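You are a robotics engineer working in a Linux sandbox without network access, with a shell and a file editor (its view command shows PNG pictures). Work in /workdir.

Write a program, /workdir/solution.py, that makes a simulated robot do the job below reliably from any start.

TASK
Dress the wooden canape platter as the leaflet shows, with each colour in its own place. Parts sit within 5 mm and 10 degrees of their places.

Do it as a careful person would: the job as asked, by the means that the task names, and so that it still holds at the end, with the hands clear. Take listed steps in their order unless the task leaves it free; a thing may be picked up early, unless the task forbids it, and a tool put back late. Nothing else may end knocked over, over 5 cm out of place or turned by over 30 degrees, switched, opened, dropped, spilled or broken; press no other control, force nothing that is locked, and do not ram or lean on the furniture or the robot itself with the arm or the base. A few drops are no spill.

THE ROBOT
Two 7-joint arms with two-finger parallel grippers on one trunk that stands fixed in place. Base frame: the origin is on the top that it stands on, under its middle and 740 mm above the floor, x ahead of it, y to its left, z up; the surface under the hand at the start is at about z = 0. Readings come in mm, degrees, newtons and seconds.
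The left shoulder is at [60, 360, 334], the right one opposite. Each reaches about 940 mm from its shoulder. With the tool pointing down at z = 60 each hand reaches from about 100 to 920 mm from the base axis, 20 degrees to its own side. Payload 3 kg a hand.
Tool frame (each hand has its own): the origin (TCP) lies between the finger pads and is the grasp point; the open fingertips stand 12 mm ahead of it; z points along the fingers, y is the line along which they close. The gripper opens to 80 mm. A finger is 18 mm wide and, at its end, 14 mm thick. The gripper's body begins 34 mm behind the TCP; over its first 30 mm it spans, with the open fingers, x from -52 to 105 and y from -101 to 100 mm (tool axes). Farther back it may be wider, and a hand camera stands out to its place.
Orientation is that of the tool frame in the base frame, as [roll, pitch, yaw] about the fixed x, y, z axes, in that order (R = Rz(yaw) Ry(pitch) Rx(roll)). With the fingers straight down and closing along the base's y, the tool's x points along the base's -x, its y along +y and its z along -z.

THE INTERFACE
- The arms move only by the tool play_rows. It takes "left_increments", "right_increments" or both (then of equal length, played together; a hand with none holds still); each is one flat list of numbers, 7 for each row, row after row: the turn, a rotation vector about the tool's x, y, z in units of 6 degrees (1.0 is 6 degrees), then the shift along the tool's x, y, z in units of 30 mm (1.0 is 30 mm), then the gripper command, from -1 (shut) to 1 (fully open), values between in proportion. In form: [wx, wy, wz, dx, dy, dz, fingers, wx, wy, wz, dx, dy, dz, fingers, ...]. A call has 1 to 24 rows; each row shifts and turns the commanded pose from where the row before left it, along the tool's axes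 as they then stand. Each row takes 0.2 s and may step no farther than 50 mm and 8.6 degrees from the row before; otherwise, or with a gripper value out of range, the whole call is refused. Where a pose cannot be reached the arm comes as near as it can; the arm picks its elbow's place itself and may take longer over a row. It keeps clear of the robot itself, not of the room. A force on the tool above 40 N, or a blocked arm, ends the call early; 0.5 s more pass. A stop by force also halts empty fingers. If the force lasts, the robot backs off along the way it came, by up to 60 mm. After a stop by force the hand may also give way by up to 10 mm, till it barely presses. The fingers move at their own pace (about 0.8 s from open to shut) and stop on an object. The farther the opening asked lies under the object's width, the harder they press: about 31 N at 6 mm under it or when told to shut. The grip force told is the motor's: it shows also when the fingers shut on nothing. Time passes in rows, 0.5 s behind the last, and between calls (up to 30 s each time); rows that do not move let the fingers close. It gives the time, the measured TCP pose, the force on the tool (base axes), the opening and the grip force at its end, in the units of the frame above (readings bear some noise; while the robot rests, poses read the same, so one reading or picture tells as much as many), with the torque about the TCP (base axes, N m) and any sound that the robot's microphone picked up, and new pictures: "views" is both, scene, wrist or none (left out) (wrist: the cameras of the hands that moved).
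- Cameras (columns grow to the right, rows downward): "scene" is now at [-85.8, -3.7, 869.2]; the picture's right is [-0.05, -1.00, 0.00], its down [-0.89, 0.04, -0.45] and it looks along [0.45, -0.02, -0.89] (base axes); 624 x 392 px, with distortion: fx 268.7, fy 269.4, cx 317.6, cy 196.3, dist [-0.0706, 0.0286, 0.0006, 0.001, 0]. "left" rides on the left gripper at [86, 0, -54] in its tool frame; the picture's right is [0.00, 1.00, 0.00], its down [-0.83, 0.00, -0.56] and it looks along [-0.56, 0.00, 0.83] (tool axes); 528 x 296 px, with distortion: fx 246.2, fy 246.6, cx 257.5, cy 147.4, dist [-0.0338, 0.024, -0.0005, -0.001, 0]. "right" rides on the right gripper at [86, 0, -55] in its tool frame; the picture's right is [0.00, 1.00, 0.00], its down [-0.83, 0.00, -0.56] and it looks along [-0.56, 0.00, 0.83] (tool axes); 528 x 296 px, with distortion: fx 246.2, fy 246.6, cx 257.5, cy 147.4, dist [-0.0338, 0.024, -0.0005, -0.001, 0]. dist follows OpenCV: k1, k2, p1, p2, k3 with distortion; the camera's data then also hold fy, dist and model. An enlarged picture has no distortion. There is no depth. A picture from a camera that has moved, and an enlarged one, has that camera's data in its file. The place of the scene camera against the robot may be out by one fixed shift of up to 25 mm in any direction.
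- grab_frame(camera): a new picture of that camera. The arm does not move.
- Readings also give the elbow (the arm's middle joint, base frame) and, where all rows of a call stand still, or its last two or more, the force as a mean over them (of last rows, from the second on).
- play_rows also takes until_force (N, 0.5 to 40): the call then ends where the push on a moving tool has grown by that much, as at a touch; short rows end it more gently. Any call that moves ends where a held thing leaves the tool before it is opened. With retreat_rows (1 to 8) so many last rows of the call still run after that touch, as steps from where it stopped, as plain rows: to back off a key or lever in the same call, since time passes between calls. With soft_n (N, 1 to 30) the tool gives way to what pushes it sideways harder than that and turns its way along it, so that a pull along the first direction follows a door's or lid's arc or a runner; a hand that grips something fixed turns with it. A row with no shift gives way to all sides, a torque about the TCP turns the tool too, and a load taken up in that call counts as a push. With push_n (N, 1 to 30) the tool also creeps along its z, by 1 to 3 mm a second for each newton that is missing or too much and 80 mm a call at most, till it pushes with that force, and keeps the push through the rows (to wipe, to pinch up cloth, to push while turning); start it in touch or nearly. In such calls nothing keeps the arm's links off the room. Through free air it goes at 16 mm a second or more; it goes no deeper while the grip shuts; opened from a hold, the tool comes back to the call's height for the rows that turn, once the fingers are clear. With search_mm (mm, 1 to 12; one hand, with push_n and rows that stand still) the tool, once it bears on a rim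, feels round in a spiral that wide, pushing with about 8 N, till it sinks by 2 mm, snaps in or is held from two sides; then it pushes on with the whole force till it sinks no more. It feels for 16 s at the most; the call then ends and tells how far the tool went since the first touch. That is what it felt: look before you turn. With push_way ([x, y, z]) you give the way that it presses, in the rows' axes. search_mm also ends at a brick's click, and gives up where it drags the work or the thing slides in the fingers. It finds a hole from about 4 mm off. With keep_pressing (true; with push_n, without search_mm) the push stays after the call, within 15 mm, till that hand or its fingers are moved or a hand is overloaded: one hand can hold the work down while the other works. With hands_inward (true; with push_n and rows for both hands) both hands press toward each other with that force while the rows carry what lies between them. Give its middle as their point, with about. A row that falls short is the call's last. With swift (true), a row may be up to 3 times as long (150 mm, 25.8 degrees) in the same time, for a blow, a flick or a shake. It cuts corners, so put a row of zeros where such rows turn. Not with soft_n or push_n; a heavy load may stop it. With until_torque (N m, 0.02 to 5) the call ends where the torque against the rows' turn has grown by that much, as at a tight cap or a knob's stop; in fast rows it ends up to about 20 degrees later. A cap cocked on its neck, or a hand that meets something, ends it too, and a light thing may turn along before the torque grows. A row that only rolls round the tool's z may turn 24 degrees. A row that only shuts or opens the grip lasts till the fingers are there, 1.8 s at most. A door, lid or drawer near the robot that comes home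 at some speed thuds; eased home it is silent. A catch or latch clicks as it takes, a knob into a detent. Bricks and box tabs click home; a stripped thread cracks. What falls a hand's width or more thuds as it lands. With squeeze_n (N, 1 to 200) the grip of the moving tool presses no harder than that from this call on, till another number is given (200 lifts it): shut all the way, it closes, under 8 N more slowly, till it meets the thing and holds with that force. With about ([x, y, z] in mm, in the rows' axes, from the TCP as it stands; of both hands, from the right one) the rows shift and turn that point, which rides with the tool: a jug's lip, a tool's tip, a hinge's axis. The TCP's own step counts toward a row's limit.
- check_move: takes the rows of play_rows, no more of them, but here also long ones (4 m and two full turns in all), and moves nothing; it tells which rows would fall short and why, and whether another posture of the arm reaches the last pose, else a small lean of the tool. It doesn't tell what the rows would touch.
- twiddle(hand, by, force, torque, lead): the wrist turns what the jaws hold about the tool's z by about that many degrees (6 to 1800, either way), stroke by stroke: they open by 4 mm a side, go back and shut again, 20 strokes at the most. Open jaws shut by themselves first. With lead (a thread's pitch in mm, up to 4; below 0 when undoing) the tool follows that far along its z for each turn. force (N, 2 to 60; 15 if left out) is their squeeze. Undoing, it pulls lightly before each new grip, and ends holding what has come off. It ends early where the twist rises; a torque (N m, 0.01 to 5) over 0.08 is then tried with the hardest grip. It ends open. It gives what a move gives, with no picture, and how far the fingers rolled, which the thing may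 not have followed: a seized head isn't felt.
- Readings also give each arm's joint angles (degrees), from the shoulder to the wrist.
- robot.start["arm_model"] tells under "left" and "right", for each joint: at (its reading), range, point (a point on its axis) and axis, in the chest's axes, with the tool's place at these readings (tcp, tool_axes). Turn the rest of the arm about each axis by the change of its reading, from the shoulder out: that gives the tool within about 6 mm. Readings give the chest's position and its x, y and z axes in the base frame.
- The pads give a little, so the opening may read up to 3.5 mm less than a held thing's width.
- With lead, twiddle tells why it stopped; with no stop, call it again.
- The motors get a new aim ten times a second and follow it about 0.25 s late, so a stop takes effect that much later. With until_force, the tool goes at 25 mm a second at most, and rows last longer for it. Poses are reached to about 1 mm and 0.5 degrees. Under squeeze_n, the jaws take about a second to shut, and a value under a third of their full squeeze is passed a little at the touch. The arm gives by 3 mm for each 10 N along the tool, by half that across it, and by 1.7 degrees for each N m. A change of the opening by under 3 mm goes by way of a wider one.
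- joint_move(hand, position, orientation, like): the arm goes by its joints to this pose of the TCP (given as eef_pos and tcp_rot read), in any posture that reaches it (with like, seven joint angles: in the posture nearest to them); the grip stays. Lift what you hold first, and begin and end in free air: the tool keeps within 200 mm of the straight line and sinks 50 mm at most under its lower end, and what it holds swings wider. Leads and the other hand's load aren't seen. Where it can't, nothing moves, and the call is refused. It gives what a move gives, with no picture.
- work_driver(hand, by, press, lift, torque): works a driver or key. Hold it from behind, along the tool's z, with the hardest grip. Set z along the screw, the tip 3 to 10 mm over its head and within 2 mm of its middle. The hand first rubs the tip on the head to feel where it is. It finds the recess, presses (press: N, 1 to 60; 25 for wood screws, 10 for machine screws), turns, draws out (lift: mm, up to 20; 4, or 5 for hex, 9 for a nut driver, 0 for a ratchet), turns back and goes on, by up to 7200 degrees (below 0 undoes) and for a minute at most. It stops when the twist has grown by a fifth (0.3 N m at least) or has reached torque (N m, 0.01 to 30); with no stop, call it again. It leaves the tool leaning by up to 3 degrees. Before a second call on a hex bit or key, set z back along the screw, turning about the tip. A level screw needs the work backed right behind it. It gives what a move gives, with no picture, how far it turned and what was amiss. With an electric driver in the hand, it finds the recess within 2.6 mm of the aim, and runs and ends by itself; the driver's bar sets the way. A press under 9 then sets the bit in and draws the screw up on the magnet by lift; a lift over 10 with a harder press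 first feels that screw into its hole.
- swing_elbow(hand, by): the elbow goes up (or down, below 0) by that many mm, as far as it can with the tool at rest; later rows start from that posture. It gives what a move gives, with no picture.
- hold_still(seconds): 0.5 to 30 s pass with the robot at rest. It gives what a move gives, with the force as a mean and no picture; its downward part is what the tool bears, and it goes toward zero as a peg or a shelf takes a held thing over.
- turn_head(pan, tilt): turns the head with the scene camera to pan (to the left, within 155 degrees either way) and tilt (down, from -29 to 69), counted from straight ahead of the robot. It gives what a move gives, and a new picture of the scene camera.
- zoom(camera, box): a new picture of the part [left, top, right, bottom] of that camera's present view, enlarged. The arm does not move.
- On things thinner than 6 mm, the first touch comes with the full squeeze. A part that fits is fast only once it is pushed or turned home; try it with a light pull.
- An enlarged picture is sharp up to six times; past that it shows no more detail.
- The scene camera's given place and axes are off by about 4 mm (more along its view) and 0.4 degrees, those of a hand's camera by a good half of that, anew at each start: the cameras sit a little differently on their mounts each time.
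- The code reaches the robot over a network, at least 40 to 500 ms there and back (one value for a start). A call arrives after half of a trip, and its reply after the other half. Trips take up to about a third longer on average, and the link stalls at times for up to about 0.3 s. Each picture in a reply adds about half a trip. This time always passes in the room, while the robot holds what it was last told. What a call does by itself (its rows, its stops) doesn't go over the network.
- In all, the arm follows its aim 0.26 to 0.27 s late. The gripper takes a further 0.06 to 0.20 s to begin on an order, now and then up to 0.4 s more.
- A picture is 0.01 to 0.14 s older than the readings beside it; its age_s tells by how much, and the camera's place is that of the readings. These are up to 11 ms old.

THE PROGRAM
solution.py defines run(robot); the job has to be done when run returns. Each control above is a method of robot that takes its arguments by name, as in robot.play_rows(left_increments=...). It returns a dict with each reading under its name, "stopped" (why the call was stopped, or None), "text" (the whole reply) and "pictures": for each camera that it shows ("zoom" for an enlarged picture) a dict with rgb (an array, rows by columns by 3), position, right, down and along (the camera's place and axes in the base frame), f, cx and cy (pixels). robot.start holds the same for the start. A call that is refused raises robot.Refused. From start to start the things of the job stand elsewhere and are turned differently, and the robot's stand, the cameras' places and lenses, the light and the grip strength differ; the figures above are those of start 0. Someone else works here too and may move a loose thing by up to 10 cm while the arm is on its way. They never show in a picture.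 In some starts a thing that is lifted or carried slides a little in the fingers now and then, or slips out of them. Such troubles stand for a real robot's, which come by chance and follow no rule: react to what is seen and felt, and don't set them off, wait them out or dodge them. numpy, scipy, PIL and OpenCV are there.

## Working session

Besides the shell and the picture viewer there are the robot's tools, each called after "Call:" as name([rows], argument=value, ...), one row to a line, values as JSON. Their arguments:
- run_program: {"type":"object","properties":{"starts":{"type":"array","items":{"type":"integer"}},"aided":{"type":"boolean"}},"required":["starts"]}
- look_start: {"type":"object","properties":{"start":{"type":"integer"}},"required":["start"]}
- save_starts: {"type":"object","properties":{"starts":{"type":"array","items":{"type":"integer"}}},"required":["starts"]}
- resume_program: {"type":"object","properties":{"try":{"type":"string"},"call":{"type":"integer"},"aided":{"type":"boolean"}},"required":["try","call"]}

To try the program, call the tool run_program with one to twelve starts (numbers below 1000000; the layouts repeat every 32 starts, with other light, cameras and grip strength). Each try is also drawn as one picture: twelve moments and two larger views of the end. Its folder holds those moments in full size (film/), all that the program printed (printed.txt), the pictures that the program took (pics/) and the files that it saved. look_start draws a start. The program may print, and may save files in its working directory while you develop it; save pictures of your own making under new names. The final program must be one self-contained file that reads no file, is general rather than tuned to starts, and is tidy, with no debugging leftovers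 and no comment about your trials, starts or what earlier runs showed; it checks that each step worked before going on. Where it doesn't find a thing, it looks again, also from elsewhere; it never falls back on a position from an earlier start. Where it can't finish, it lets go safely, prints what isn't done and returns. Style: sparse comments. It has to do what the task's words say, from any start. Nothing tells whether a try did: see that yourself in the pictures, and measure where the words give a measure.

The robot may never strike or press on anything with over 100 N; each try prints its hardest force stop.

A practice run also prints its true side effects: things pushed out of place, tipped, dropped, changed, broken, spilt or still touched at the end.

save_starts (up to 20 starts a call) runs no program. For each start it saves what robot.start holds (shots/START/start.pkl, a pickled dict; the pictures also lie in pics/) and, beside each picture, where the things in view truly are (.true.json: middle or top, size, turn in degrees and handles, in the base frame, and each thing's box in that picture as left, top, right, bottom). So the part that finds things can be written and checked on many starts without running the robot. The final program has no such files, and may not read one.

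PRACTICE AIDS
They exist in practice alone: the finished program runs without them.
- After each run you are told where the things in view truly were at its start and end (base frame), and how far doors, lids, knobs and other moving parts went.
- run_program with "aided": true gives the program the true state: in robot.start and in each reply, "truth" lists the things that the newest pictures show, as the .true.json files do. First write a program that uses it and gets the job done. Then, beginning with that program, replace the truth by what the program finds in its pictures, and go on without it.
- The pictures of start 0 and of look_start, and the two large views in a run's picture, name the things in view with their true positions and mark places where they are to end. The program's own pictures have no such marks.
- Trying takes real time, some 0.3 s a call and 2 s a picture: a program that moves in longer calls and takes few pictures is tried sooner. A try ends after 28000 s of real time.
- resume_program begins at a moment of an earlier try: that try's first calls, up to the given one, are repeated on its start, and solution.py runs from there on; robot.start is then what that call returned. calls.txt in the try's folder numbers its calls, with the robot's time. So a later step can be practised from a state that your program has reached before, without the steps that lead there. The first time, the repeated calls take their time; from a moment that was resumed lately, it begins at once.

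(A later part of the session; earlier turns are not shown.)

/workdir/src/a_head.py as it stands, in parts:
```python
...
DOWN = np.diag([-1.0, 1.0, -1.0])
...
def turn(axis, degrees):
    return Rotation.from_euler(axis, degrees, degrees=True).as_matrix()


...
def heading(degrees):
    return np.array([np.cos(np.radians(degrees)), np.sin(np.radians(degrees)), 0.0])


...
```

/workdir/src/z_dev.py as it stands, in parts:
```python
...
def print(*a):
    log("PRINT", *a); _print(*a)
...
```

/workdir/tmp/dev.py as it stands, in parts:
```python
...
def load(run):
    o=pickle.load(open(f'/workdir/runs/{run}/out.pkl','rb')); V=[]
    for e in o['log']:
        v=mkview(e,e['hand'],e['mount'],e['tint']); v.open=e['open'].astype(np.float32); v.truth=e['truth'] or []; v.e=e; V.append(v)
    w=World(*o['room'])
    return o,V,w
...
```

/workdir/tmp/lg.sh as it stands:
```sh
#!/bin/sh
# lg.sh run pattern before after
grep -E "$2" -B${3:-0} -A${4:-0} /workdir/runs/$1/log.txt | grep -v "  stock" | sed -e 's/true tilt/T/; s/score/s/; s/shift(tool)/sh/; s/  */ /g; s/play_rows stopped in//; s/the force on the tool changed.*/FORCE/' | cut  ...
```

View /workdir/tmp/g.png

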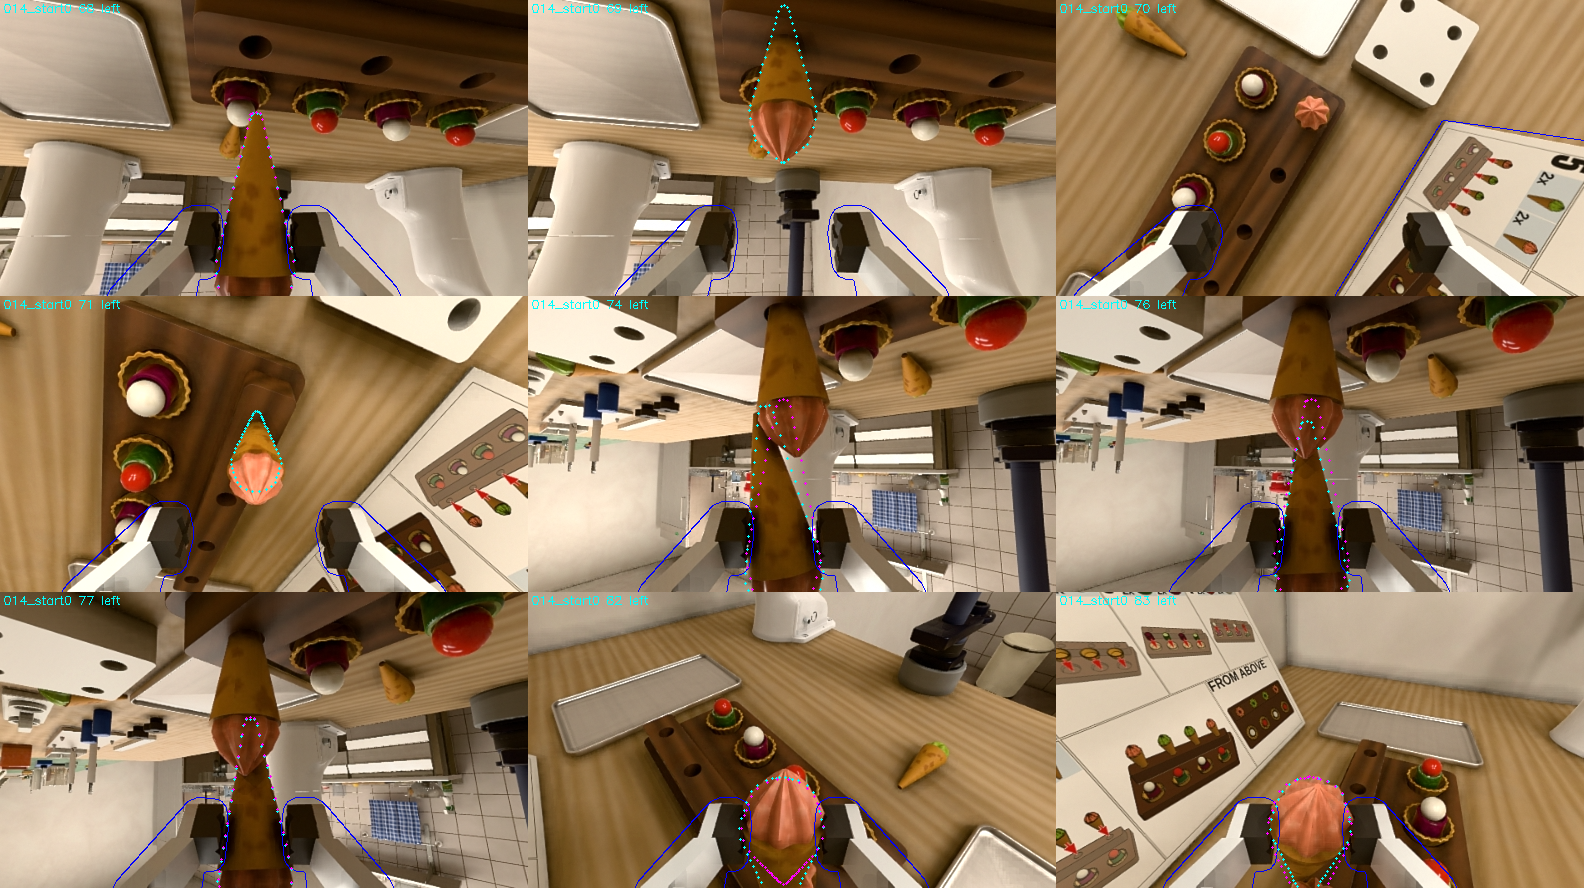

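```bash
cd /workdir; tmp/lg.sh 014_start5 "." | grep -v -E "leaflet|lowered.*False|shut" | head -60
```

```text
[29s v3] platter [388.3 -0.7 -90.1] [0.8 0.8] 3.8934718158845056
[41s v5] platter [388.3 -0.7 -90.1] [([390.0, 0.0, 24.0], -90.0)]
[48s v6] plan tart right [270.7 12.5 8.4] 2.3 True [ 0. 0. -100.] 73
[54s v7] hover tart right [270.9 12.4 7.6] tilt 0.0 yaw -71.2 s 0.92 err [-0.1 0.4 -0.4] T 0 yaw 153.0 
[70s v8] held tart right [358.8 107.6 87.8] tilt 0.6 yaw -166.4 s 0.96 err [-0.2 -0.4 -0.2] T 0 yaw 148.0 | sh [ 0.1 -0.1 -0.3] prior tilt 0.3 yaw 56.0 err [-0.3 -0.2 -0.5] tru open 48.8
[78s v8] lowered [-0.4 0.1 1.3] True
[81s v9] placed tart right [358.4 107.7 22.1] tilt 1.0 yaw 172.9 s 0.92 err [ 0.4 -0.3 -0.9] T 0 yaw 148.0 | off [-0.1 0.4 -0.1]
[89s v10] plan tart right [152.2 142.6 8.1] 2.4 True [ 0. 0. -100.] 73
[96s v11] hover tart right [153.1 142.7 7.1] tilt 0.0 yaw -13.6 s 0.91 err [ 0.1 -0.3 -0.9] T 0 yaw -110.0 
[111s v12] held tart right [359.2 35.2 87.8] tilt 1.5 yaw -118.6 s 0.88 err [ 0.2 0.2 -0.2] T 0 yaw -153.0 | sh [-0.2 -0.2 -0.3] prior tilt 0.1 yaw 39.2 err [-0. 0.1 -0.5] tru open 49.1
[119s v12] lowered [0.5 1.1 1. ] True
[123s v13] placed tart right [359.1 36.3 22.2] tilt 1.5 yaw -123.7 s 0.89 err [ 0.1 0.3 -0.8] T 0 yaw -153.0 | off [ 0.7 1. -0.1]
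[135s v14] plan tart right [117.8 251.5 7.9] 10.3 True [-33. 39. -86.] 73
[151s v14] REFUSED joint_move was refused: it found no way there; nothing moved
[151s v14] PRINT joint_move was refused: it found no way there; nothing moved
[166s v15] plan tart left [418.5 403.6 7.5] 2.7 True [ 0. 0. -100.] 73
[174s v16] hover tart left [420.4 404.3 6.5] tilt 0.0 yaw -45.8 s 0.94 err [ 0.4 0.3 -1.5] T 0 yaw -97.0 
[190s v17] held tart left [358.1 -35. 88.6] tilt 0.7 yaw 161.4 s 0.96 err [-0.9 0. -0.4] T 0 yaw 173.0 | sh [ 1. 0. -1.4] prior tilt 0.2 yaw -162.7 err [-0.1 -0.5 -1.7] tru open 48.9
[200s v17] lowered [ 0.8 -0.2 0.2] True
[203s v18] placed tart left [358.7 -36.8 21.3] tilt 0.9 yaw 166.5 s 0.92 err [-0.3 0.2 -1.7] T 0 yaw 173.0 | off [ 0.4 -0.1 -1. ]
[219s v19] plan tart right [117.4 251.2 8.1] 8.2 True [-26. 45. -86.] 73
[226s v19] REFUSED joint_move was refused: it found no way there; nothing moved
[226s v19] PRINT joint_move was refused: it found no way there; nothing moved
[235s v20] plan tart right [117.4 252.9 7.9] 9.4 True [-26. 45. -86.] 73
[249s v20] REFUSED joint_move was refused: it found no way there; nothing moved
[249s v20] PRINT joint_move was refused: it found no way there; nothing moved
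[432s v40] posture right [-126. -54. -23. 80. 50. 138. 45.] [-9. 3. -2. -1. 5. 5. -4.]
[450s v41] posture right [-133. -64. -23. 115. 5. 138. 60.] [ 15. 32. -15. 19. 8. -25. -12.]
[450s v41] stopped joint_move stopped (right hand): the force on the tool passed its limit at 40 N (the readings are from after the stop); the commanded pose is now the measured on
[450s v41] PRINT stopped (right hand): the force on the tool passed its limit at 40 N (the readings are from after the stop); the commanded pose is now the measured one
[474s v41] posture right [-160. 48. -84. 51. 88. 56. 19.] [ 111. -84. -39. 4. -117. -19. 36.]
[676s v61] posture right [-101. -73. 23. 81. -16. 138. 60.] [ 25. 13. 13. -3. -10. 8. 26.]
[716s v62] posture right [-160. -95. -3. 152. 72. 127. 18.] [ 58. 36. -15. -9. -71. -3. -13.]
[716s v62] stopped joint_move stopped (right hand): the arm was blocked (hand on something outside); the commanded pose is now the measured one
[716s v62] PRINT stopped (right hand): the arm was blocked (hand on something outside); the commanded pose is now the measured one
[720s v62] posture right [-75. -63. -15. 119. 11. 127. 18.] [-27. 4. -3. 24. -11. -3. -13.]
[720s v62] stopped joint_move stopped (right hand): the arm was blocked; the commanded pose is now the measured one
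[720s v62] PRINT stopped (right hand): the arm was blocked; the commanded pose is now the measured one
[737s v62] posture right [-114. -79. 4. 105. -15. 132. 20.] [ 13. 19. -22. 37. 16. -7. -15.]
[737s v62] stopped joint_move stopped (right hand): the arm was blocked (hand on something outside); the commanded pose is now the measured one
[737s v62] PRINT stopped (right hand): the arm was blocked (hand on something outside); the commanded pose is now the measured one
[959s v81] REFUSED joint_move was refused: it found no way there; nothing moved
[1009s v86] plan tart right [117.3 251.9 8.2] 8.6 True [-26. 45. -86.] 73
[1028s v87] hover tart right [117.8 252.9 7. ] tilt 0.0 yaw 134.4 s 0.77 err [-0.2 0.9 -1. ] T 0 yaw -96.0 
[1030s v87] short play_rows right hand out of reach, approached as far as the arm can: row 1 (row 1: the arm would meet the robot's body; short by 5.0 mm and 0.0 degrees)
[1031s v87] short play_rows right hand out of reach, approached as far as the arm can: row 1 (row 1: the arm would meet the robot's body; short by 19.0 mm and 0.0 degrees)
[1032s v87] short play_rows right hand out of reach, approached as far as the arm can: row 1 (row 1: the arm would meet the robot's body; short by 3.0 mm and 0.0 degrees)
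[1033s v87] PRINT the fingers do not get down to the tart
[1216s v106] posture right [-154. -81. 19. 116. -14. 102. 61.] [ 25. 10. 4. -2. -15. 9. 19.]
[1274s v110] PRINT the tart has gone from its place
[1286s v111] plan beetroot right [ 475.2 -293.7 11.1] 2.1 True [ -0. -0. -100.] 53
[1294s v112] hover beetroot right [ 476.5 -290.7 11.6] tilt 0.1 yaw 25.1 s 0.87 err [ 0.5 1.3 -3.4] T 0 yaw 133.0 
[1311s v113] held beetroot right [359.1 106.4 96.6] tilt 0.1 yaw -132.6 s 0.89 err [ 0.1 1.4 -1.4] T 0 yaw -174.0 | sh [-0.1 -0.3 -2.1] prior tilt 0.1 yaw 141.4 err [-0.1 1.2 -3.5] tru open 28.0
[1323s v114] placed beetroot right [360. 105.5 29.6] tilt 3.7 yaw -153.5 s 0.67 err [ 1. 0.5 -0.4] T 0 yaw -174.0 | off [ 1.6 -1.8 0.1]
[1329s v115] plan cucumber right [526.3 48.6 12. ] 2.2 True [ 0. 0. -100.] 53
[1338s v116] hover cucumber right [524.4 48.7 11.4] tilt 0.1 yaw -119.0 s 0.87 err [-0.6 -0.3 0.4] T 0 yaw 59.0 
[1353s v117] held cucumber right [358.2 35.3 95.7] tilt 1.6 yaw 42.9 s 0.76 err [-0.8 -0.7 1.7] T 0 yaw 72.0 | sh [ 0.2 -0.1 -0.9] prior tilt 0.3 yaw -133.4 err [-0.8 -0.5 0.8] tru open 29.0
[1361s v117] lowered [-0.7 0.4 2. ] True
[1365s v118] placed cucumber right [358.6 36.7 29.2] tilt 5.9 yaw -82.4 s 0.60 err [-0.4 1.7 -0.8] T 0 yaw 72.0 | off [ 0.2 1.4 -0.3]
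[1376s v119] plan beetroot right [ 378. -420.2 11.1] 2.7 True [-23. 8. -97.] 53
```

```bash
cd /workdir; ls runs | tr '\n' ' '; echo; cat runs/013*/solution.py | head -60; head -c 3000 runs/013*/printed.txt
```

```text
002_start1 004_start5 005_start5 006_start5 007_start5 008_start5 009_start0 009_start1 009_start14 009_start2 009_start3 009_start4 009_start6 009_start7 010_start0 010_start1 010_start14 010_start7 011_start34 011_start35 011_start36 011_start38 011_start45 011_start48 011_start54 011_start60 012_start0 012_start2 012_start5 012_start7 013_start5 014_start0 014_start1 014_start23 014_start5 
"""Dress the canape platter as its leaflet shows. Units: mm, degrees, newtons; base frame."""
from copy import copy
from dataclasses import dataclass, field, replace

import cv2
import numpy as np
from scipy import ndimage
from scipy.sparse.csgraph import dijkstra
from scipy.spatial.transform import Rotation

UP = np.array([0.0, 0.0, 1.0])
DOWN = np.diag([-1.0, 1.0, -1.0])
FAR = 1e4


def turn(axis, degrees):
    return Rotation.from_euler(axis, degrees, degrees=True).as_matrix()


def length(v):
    return np.sqrt((v * v).sum(-1))


def unit(v):
    return v / np.maximum(length(v), 1e-9)[..., None]


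def heading(degrees):
    return np.array([np.cos(np.radians(degrees)), np.sin(np.radians(degrees)), 0.0])


def angle(a, b):
    return np.degrees(np.arccos(np.clip(a @ b, -1, 1)))


def swing(a, b):
    """The shortest turn that takes the direction a to b."""
    axis = np.cross(a, b if abs(a @ b) < 1 - 1e-10 else [0.6, 0.8, 0])
    return Rotation.from_rotvec(unit(axis) * angle(a, b), degrees=True).as_matrix()


def ring(count):
    angles = np.arange(count) * 2 * np.pi / count
    return np.stack([np.cos(angles), np.sin(angles), 0 * angles], 1)


def lattice(*axes):
    return np.stack(np.meshgrid(*axes, indexing="ij"), -1).reshape(-1, len(axes)).astype(float)


def balls(xs, ys, zs, radius):
    centres = lattice(xs, ys, zs)
    return np.c_[centres, np.full(len(centres), radius)]


def ramp(value, low, high):
    return np.clip((value - low) / (high - low), 0, 1)


def outside(excess):
```

```bash
cd /workdir; tmp/lg.sh 014_start23 "." | grep -v -E "leaflet|lowered.*False|shut|^\[.*(held|placed|hover) (tart|beet|cucu|mozz)" | cut -c1-170 | sed -n 1,75p
```

```text
[26s v3] platter [377.4 -94.2 -96.2] [0.8 0.9] 0.6827409245132883
[54s v7] platter [377.4 -94.2 -96.2] [([378.0, -94.0, 24.0], -96.0)]
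[60s v8] plan tart right [511.8 -52.8 7.8] 2.0 True [ -0. 0. -100.] 73
[89s v10] lowered [ 0.5 -0.6 1.2] True
[100s v12] plan tart right [175.3 -83.5 7.9] 3.3 True [-19. -16. -97.] 73
[131s v14] lowered [0.9 1. 0.6] True
[145s v16] plan tart right [114.2 33.5 7.9] 4.3 True [-21. -12. -97.] 73
[178s v18] lowered [ 1. -1.2 1.2] True
[198s v20] plan tart right [150.1 243.9 7.4] 5.3 True [-41. 15. -90.] 73
[234s v23] lowered [-1.1 0.1 0.4] True
[246s v25] platter [376.8 -93.7 -96.3] [0.9] 1.027757234758023
[252s v26] plan beetroot right [256.1 -81.2 10.8] 2.8 True [ -0. -0. -100.] 53
[292s v30] plan cucumber right [ 513.2 -122.2 11.8] 2.0 True [ 0. -0. -100.] 53
[320s v32] lowered [1.8 0.7 2.1] True
[344s v34] plan beetroot right [ 462.1 -512.9 10.9] 2.4 True [ -0. -0. -100.] 53
[398s v38] plan cucumber right [ 561.9 -448.7 11.5] 2.7 True [-19. 16. -97.] 53
[426s v41] platter [376.7 -93.6 -96.4] [0.9] 1.250269079032976
[438s v42] lowered [-0.9 0.2 1.6] True
[447s v44] platter [376.8 -93.6 -96.3] [0.9] 1.0429596739666456
[464s v45] plan mozzarella left [ 185.7 -213.6 11.9] 2.9 True [ 0. 0. -100.] 47
[496s v47] lowered [ 0.6 -0.9 2.3] True
[509s v49] plan tomato left [ 248.6 -174.9 11.1] 2.0 True [ -0. 0. -100.] 47
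[517s v50] hover tomato left [ 249.4 -175.1 10.3] tilt 0.0 yaw -69.0 s 1.00 err [ 0.4 -0.1 -0.7] T 0 yaw -174.0 
[531s v51] held tomato left [350.7 -54.3 113. ] tilt 0.7 yaw -19.6 s 1.00 err [-0.3 0.7 0. ] T 1 yaw -162.0 | sh [ 1.1 -0.1 -1. ] prior tilt 0.1 yaw 15.6 err [ 0.7 0.3 -0
[541s v52] placed tomato left [352.2 -54.9 47. ] tilt 0.2 yaw -3.5 s 1.00 err [ 0.2 0.1 -0. ] T 0 yaw -161.0 | off [0.7 0.3 0.2]
[561s v53] plan mozzarella right [ 305.9 -510.5 12. ] 3.1 True [-23. 8. -97.] 47
[593s v55] lowered [ 1.7 -0.7 2.9] True
[612s v57] plan tomato left [ 101.9 -250.5 11.1] 12.4 True [-18. -48. -86.] 47
[626s v57] REFUSED joint_move was refused: it found no way there; nothing moved
[626s v57] PRINT joint_move was refused: it found no way there; nothing moved
[635s v58] plan tomato left [ 101.6 -250.2 11. ] 12.2 True [-18. -48. -86.] 47
[651s v58] REFUSED joint_move was refused: it found no way there; nothing moved
[651s v58] PRINT joint_move was refused: it found no way there; nothing moved
[659s v59] plan tomato left [ 101.1 -250.3 11. ] 12.2 True [-18. -48. -86.] 47
[672s v59] REFUSED joint_move was refused: it found no way there; nothing moved
[672s v59] PRINT joint_move was refused: it found no way there; nothing moved
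[900s v86] plan tomato left [ 102.2 -250.6 11.1] 12.1 True [-18. -48. -86.] 47
[912s v86] REFUSED joint_move was refused: it found no way there; nothing moved
[912s v86] PRINT joint_move was refused: it found no way there; nothing moved
[980s v90] posture right [147. -76. -28. 96. 26. 122. -93.] [-40. 26. -13. -6. 21. 23. -32.]
[1148s v111] plan tomato left [ 102. -250.2 11.1] 11.9 True [-18. -48. -86.] 47
[1162s v111] REFUSED joint_move was refused: it found no way there; nothing moved
[1162s v111] PRINT joint_move was refused: it found no way there; nothing moved
[1377s v137] plan tomato left [ 101.7 -250.7 11.1] 12.7 True [-18. -48. -86.] 47
[1393s v137] REFUSED joint_move was refused: it found no way there; nothing moved
[1393s v137] PRINT joint_move was refused: it found no way there; nothing moved
[1644s v164] plan tomato left [ 101.5 -250.6 11. ] 12.3 True [-18. -48. -86.] 47
[1658s v164] REFUSED joint_move was refused: it found no way there; nothing moved
[1658s v164] PRINT joint_move was refused: it found no way there; nothing moved
[1851s v191] plan tomato left [ 101.3 -250.1 11. ] 12.1 True [-18. -48. -86.] 47
[1865s v191] REFUSED joint_move was refused: it found no way there; nothing moved
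[1865s v191] PRINT joint_move was refused: it found no way there; nothing moved
[1879s v192] plan salmon left [532. 45. 11.] 23.2 False [ 16. 7. -98.] 58
[1905s v193] hover salmon left [531.9 44.3 11.5] tilt 80.2 yaw -64.5 s 0.96 err [-135.1 -176.7 0.5] T 80 yaw -155.0 
[1917s v193] aside [220.3 -41.3 21.2]
[1928s v193] lowered [-0.2 -0.2 2.2] True
[1939s v194] plan salmon left [213. -30. 11.4] 2.8 True [-37. 32. -87.] 55
[1945s v195] hover salmon left [212.8 -29.6 11.5] tilt 79.1 yaw -46.5 s 0.98 err [-454.2 -250.6 0.5] T 80 yaw -155.0 
[1964s v196] held salmon left [427.9 12.7 131.3] tilt 15.4 yaw 143.5 s 0.73 err [-239.1 -208.3 120.3] T 80 yaw -155.0 | sh [-3.5 0. 5.6] prior tilt 0.4 yaw -95.0 err [-23
[1966s v197] held salmon left [433. 9.1 131.7] tilt 10.0 yaw 122.2 s 0.71 err [-234. -211.9 120.7] T 80 yaw -155.0 | sh [0.1 0.1 0.2] prior tilt 0.3 yaw 178.8 err [-233.8
[1966s v197] PRINT the salmon does not go into its place
[1966s v197] aside [215.2 -43.8 34.4]
[2008s v198] plan salmon left [666.8 220.9 12.1] 3.7 True [ 24. -46. -86.] 55
[2016s v199] hover salmon left [666.8 220.8 12.5] tilt 80.9 yaw 112.9 s 0.96 err [-0.2 -0.2 1.5] T 80 yaw -155.0 
[2042s v200] held salmon left [433.7 7.8 132.9] tilt 1.5 yaw 106.0 s 0.76 err [ 1.7 -1.2 0.9] T 1 yaw -113.0 | sh [ 0. 0.1 -1.2] prior tilt 0.3 yaw 177.2 err [ 1.1 -0.5 0
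[2053s v201] placed salmon left [433.3 9.3 66.7] tilt 0.4 yaw -150.8 s 0.77 err [ 0.3 0.3 -0.3] T 0 yaw -112.0 | off [ 0.6 0.9 -0.3]
[2095s v202] plan avocado right [478.1 222.3 10.5] 20.8 True [ 46. -23. -86.] 52
[2134s v203] hover avocado right [479.7 222.9 10.7] tilt 79.4 yaw 170.7 s 0.92 err [ 0.7 0.9 -0.3] T 80 yaw -97.0 
[2139s v203] lowered [ 0.5 -0.8 12. ] True
[2140s v203] PRINT the fingers do not get down to the avocado
[2172s v204] plan avocado right [342.3 297.5 13.3] 7.1 True [ 16. -26. -95.] 55
[2195s v205] hover avocado right [341.3 298.5 16.6] tilt 85.2 yaw 111.5 s 0.60 err [-0.7 1.5 0.6] T 91 yaw -158.0 
[2217s v206] held avocado right [423.1 -60. 129.5] tilt 1.8 yaw 40.1 s 0.68 err [-1.9 3. -0.5] T 5 yaw -123.0 | sh [-1. 0.3 4.7] prior tilt 0.1 yaw -74.8 err [ 0.4 -0.1 2
[2219s v207] held avocado right [422.9 -59.3 129.6] tilt 7.0 yaw -70.7 s 0.48 err [-3.1 6.7 -3.4] T 6 yaw -130.0 | sh [-0. -0.1 4.8] prior tilt 0.1 yaw -90.3 err [-0.7 3.
[2221s v208] held avocado right [425.4 -63.6 131.8] tilt 1.0 yaw -96.2 s 0.40 err [-3.6 5.4 -3.2] T 12 yaw -123.0 | sh [-0.3 -0.1 -0.6] prior tilt 0.2 yaw -137.9 err [-4.
```

```bash
cd /workdir; sed -n '/^def run/,$p' runs/013*/solution.py | head -70; ls runs/013*; ls -la --time-style=full-iso runs/011*/printed.txt runs/011*/out.pkl | awk '{print $7,$9}'; ls tmp
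```

```text
def run(robot):
    job = Job(robot)
    job.take_in_room()
    job.locate_platter()
    job.search(lambda: not job.world.lacking())
    note("stock", job.world)
    for slot in job.world.slots:
        for _ in range(3):
            try:
                job.fill(slot)
                break
            except Trouble as trouble:
                print(trouble)
                job.let_go()
    for hand in job.hands:
        job.travel(hand, PARKED)

def note(*a): pass
def run(robot):
    job = Job(robot); job.take_in_room(); w = job.world
    w.from_clutter[:] = 500; w.platter = np.array([2000., 0, 0])
    out = []; pics = []
    for name, base in (("right", (60, 360)), ("left", (60, 360)), ("left", (-40, 0))):
        hand = job.hands[name == "right"]
        for az in ((-90, -60, -30, 0) if base[1] else (0, 60)):
            for pitch, flip in ((-26, 180), (0, 180), (42, 0)):
                u = heading(az); R = turn("z", az + flip) @ turn("y", pitch) @ DOWN
                p = np.array([*base, 110.]) + u * 230
                q, c = job.planner(hand).postures(p[None], R[None], hand.joints, tries=12)
                if np.isinf(c[0]): out.append(f"{name} {base} {az} {pitch} no posture"); continue
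                try: job.travel(hand, q[0])
                except Trouble as e: out.append(f"{name} {az} {pitch} {e}"); continue
                rows = [[0, 0, 0, *((-88 * UP) @ R / 30), 1]] + [[0, 0, 0, *(-u * 7 @ R / 30), 1]] * 23
                r = robot.check_move(**{name + "_increments": [float(x) for row in rows for x in row]})
                out.append(f"{name} {base} {az} {pitch} q {q[0].round()} " + r["text"].replace("\n", " / ")[:700])
                if pitch == 0: pics.append(dict(pic=robot.grab_frame(camera=name)["pictures"][name], hand=name, r={k: v for k, v in job.link.state.items() if k not in ("pictures", "arm_model")}, mount=hand.mount, tint=hand.tint))
    open("log.txt", "w").write("\n".join(out) + "\n" + str({k: v for k, v in r.items() if k != "pictures"}))
    import pickle; pickle.dump(pics, open("pics.pkl", "wb"))
calls.txt
film
film.png
log.txt
pics
pics.pkl
printed.txt
solution.py
19:28:00.368681344 runs/011_start34/out.pkl
19:28:00.344681343 runs/011_start34/printed.txt
19:28:25.628682364 runs/011_start35/out.pkl
19:28:25.600682363 runs/011_start35/printed.txt
19:27:55.716681156 runs/011_start36/out.pkl
19:27:55.696681155 runs/011_start36/printed.txt
19:28:15.308681947 runs/011_start38/out.pkl
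19:28:15.272681946 runs/011_start38/printed.txt
19:27:13.584679454 runs/011_start45/out.pkl
19:27:13.548679453 runs/011_start45/printed.txt
19:27:54.836681120 runs/011_start48/out.pkl
19:27:54.788681119 runs/011_start48/printed.txt
19:27:21.051933248 runs/011_start54/out.pkl
19:27:21.024679755 runs/011_start54/printed.txt
19:27:39.076680484 runs/011_start60/out.pkl
19:27:39.012680481 runs/011_start60/printed.txt
cal.py
col.pkl
col.py
dev.py
ev.py
fake.py
g.png
grid.py
lay.png
lay.py
lays.py
lg.sh
lib0.py
m0.png
m12.png
m18.png
m24.png
m30.png
m6.png
mont.py
p1.py
probe.py
show.py
show2.py
sub.py
sv.py
t.py
t2.py
```

```bash
cd /workdir; cut -c1-420 runs/013*/log.txt | head -20; cat tmp/lays.py tmp/fake.py; python - <<'EOF'
import pickle,numpy as np
np.set_printoptions(precision=1,suppress=True,linewidth=200)
s=pickle.load(open('shots/0/start.pkl','rb'))
for k,v in s['arm_model']['left'].items(): print(k,np.array(v).round(2).tolist())
EOF
```

```text
right (60, 360) -90 -26 q [109.  18. -28. 150. -43. -16.  39.] right hand would fall short: row 1, 2, 3, 4, 5, 6, 7, 16, 17, 18, 19, 20, 21, 22, 23, 24 (row 1: the arm would meet the robot's body; short by 23.0 mm and 0.0 degrees; no clear posture reaches the last pose from here)
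right (60, 360) -90 0 no posture
right -90 42 stopped (right hand): the force on the tool passed its limit at 40 N (the readings are from after the stop); the commanded pose is now the measured one
right -60 -26 stopped (right hand): the force on the tool passed its limit at 40 N (the readings are from after the stop); the commanded pose is now the measured one
right (60, 360) -60 0 q [ 32.  26.  43. 129. -32.  35. -20.] right hand would fall short: row 12, 13, 14, 15, 16, 17, 18, 19, 20, 21, 22, 23, 24 (row 12: the arm would meet the robot's body; short by 3.0 mm and 0.0 degrees; no clear posture reaches the last pose from here)
right (60, 360) -60 42 q [ 16.  36.  62. 134.  85.   2.  41.] right hand would fall short: row 14, 15, 16, 17, 18, 19, 20, 21, 22, 23, 24 (row 14: the arm would meet the robot's body; short by 5.0 mm and 0.0 degrees; no clear posture reaches the last pose from here)
right (60, 360) -30 -26 q [ 26.  43.  44. 110.  -5.  35. -85.] right hand would fall short: row 16, 17, 18, 19, 20, 21, 22, 23, 24 (row 16: the arm would meet the robot's body; short by 9.0 mm and 0.0 degrees; no clear posture reaches the last pose from here)
right (60, 360) -30 0 q [ 43.  37.  31. 107. -27.  44. -61.] right hand would fall short: row 12, 13, 14, 15, 16, 17, 18, 19, 20, 21, 22, 23, 24 (row 12: the arm would meet the robot's body; short by 3.0 mm and 0.0 degrees; no clear posture reaches the last pose from here)
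right (60, 360) -30 42 q [ 32.  41.  35. 108.  31.  41.  65.] right hand would fall short: row 14, 15, 16, 17, 18, 19, 20, 21, 22, 23, 24 (row 14: the arm would meet the robot's body; short by 5.0 mm and 0.0 degrees; no clear posture reaches the last pose from here)
right (60, 360) 0 -26 q [  63.   64.    7.   52.   18.   76. -119.] right hand would fall short: row 16, 17, 18, 19, 20, 21, 22, 23, 24 (row 16: the arm would meet the robot's body; short by 6.0 mm and 0.0 degrees; no clear posture reaches the last pose from here)
right (60, 360) 0 0 q [ 50.  59.  35.  69. -34.  62. -93.] right hand would fall short: row 13, 14, 15, 16, 17, 18, 19, 20, 21, 22, 23, 24 (row 13: the arm would meet the robot's body; short by 7.0 mm and 0.0 degrees; no clear posture reaches the last pose from here)
right (60, 360) 0 42 no posture
left (60, 360) -90 -26 q [  83.  -11.    8.  169.    2.   48. -182.] left hand would fall short: row 1, 2, 3, 4, 5, 6, 9, 10, 11, 12, 13, 14, 15, 16, 17, 18, 19, 20, 21, 22, 23, 24 (row 1: the arm would meet the robot's body; short by 23.0 mm and 0.0 degrees; no clear posture reaches the last pose from here)
left (60, 360) -90 0 no posture
left (60, 360) -90 42 no posture
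left (60, 360) -60 -26 q [  61.  -11.   -1.  169.   -0.   48. -180.] left hand would fall short: row 11, 12, 13, 14, 15, 16, 17, 18, 19, 20, 21, 22, 23, 24 (row 11: joint 4, 7 at its end (1 is at the shoulder); short by 7.0 mm and 0.0 degrees; no clear posture reaches the last pose from here)
left (60, 360) -60 0 no posture
left (60, 360) -60 42 q [ 40.   0.  20. 158.  -0.  64.   0.] left hand would fall short: row 14, 15, 16, 17, 18, 19, 20, 21, 22, 23, 24 (row 14: the arm would meet the robot's body; short by 5.0 mm and 0.0 degrees; no clear posture reaches the last pose from here)
left (60, 360) -30 -26 q [  33.  -11.   -3.  169.   -1.   48. -179.] left hand would fall short: row 11, 12, 13, 14, 15, 16, 17, 18, 19, 20, 21, 22, 23, 24 (row 11: joint 4, 7 at its end (1 is at the shoulder); short by 7.0 mm and 0.0 degrees; no clear posture reaches the last pose from here)
left (60, 360) -30 0 no posture
exec(open('/workdir/tmp/dev.py').read())
def layout(s):
    T={}
    for f in glob.glob(f'/workdir/shots/{s}/pics/*.true.json'):
        d=json.load(open(f)); d=d if isinstance(d,list) else d.get('things',d)
        for t in d:
            c=t.get('centre',t.get('middle')); T[t['name'],tuple(c)]=dict(t,centre=c)
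    return list(T.values())
def tpart(t):
    t=dict(t); t['yaw']-=90; return truepart(t)
if __name__=='__main__' and len(sys.argv)>1:
  for s in range(32):
    T=layout(s); P=[tpart(t) for t in T if t['name'] in KIND]; out=[]
    for p in P:
        g=p.foot+55*p.axis if p.shape=='cone' else p.middle
        d=min(length(g[:2]-[60,y]) for y in(-360,360)); e=length(g[:2]-[-40,0])
        if d<150 or e<150 or g[0]<60: out.append(f'{p.kind}{g[:2].round()} d{d:.0f} e{e:.0f}')
    print(s,len(P),[t['centre'][:2]+[t['yaw']] for t in T if 'platter' in t['name']],out)
# offline stand-in for the robot: kinematics only
exec(open('/workdir/tmp/dev.py').read())
def fakejob(s):
    o=pickle.load(open(f'/workdir/runs/009_start{s}/out.pkl','rb')); st=pickle.load(open(f'/workdir/shots/{s}/start.pkl','rb'))
    class R:
        start=st; Refused=Exception
        def __init__(s): s.st=dict(st); s.arms={h:Arm(st,h) for h in('left','right')}; s.n=0
        def joint_move(s,hand,position,orientation,like):
            s.st=dict(s.st); s.st[hand+'_joint angles']=like; s.st[hand+'_eef_pos']=position; s.st[hand+'_tcp_rot']=orientation; s.n+=1; return s.st
        def play_rows(s,**k): return s.st
        def grab_frame(s,camera): return dict(pictures={camera:o[camera]['pic']})
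    return Job(R())
at [10.25, -1.87, 4.76, 126.67, 0.19, 55.2, 14.91]
range [[-164.0, 164.0], [-99.0, 99.0], [-164.0, 164.0], [6.0, 174.0], [-164.0, 164.0], [-33.0, 179.0], [-209.0, 119.0]]
point [[60.0, 360.0, 0.0], [60.0, 360.0, 0.0], [49.9, 361.8, 315.9], [129.5, 340.5, 318.5], [479.6, 247.0, 167.1], [479.6, 247.0, 167.1], [564.7, 224.4, 60.1]]
axis [[0.0, 0.0, -1.0], [0.18, 0.98, 0.0], [0.03, -0.01, -1.0], [0.26, 0.97, 0.0], [-0.79, 0.21, 0.57], [0.26, 0.97, 0.0], [0.0, -0.0, 1.0]]Traceback (most recent call last):
  File "<stdin>", line 4, in <module>
numpy._core._exceptions._UFuncOutputCastingError: Cannot cast ufunc 'multiply' output from dtype('float64') to dtype('bool') with casting rule 'same_kind'
```

```bash
cd /workdir; cp solution.py tmp/dev_backup.py; cat src/a_head.py > solution.py; cat >> solution.py <<'EOF'
import os, time, re
def run(robot):
    k = int(os.getcwd().split("start")[-1]) % 12
    st = robot.start; out = []; texts = set()
    def ok(name, p, R, opening):
        here, axes = np.array(st[name + "_eef_pos"]), turn("xyz", st[name + "_tcp_rot"])
        row = [*(Rotation.from_matrix(axes.T @ R).as_rotvec(degrees=True) / 6), *((p - here) @ axes / 30), opening / 40 - 1]
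        t = robot.check_move(**{name + "_increments": [float(x) for x in row]})["text"]
        texts.add(re.sub(r"[-\d.]+", "#", t)[:400])
        return "no clear posture" not in t and "no posture" not in t and "lean" not in t
    jobs = []
    for name in ("left", "right"):
        for az in (-75, -60, -30):
            for tilt, z in ((-31, 20), (-31, 85), (45, 17), (53, 17), (53, 82), (60, 22)):
                jobs.append((name, (60, 360), az, tilt, z, 100, 164))
    for az in (0, 45, 90):
        for tilt, z in ((0, 20), (-26, 20), (0, 120), (0, 250), (0, 400), (0, 600)):
            jobs.append(("left", (0, 0), az, tilt, z, 40, 296))
    for az in (-60, 0):
        for z in (20, 120, 200, 300):
            jobs.append(("right", (60, 360), az, 0, z, 100, 228))
    for name, base, az, tilt, z, lo, hi in jobs[k::12]:
        t0 = time.time()
        R = turn("z", az + (180 if tilt <= 0 else 0)) @ turn("y", tilt) @ DOWN
        for _ in range(6):
            d = (lo + hi) / 2
            if ok(name, np.array([*base, z]) + heading(az) * d, R, 60): hi = d
            else: lo = d
        out.append(f"{name} {base} az {az} tilt {tilt} z {z} d {hi:.0f} t {time.time() - t0:.0f}")
    open("log.txt", "w").write("\n".join(out) + "\n"); open("texts.txt", "w").write("\n".join(texts) + "\n")
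EOF
```

```text
(no output)
```

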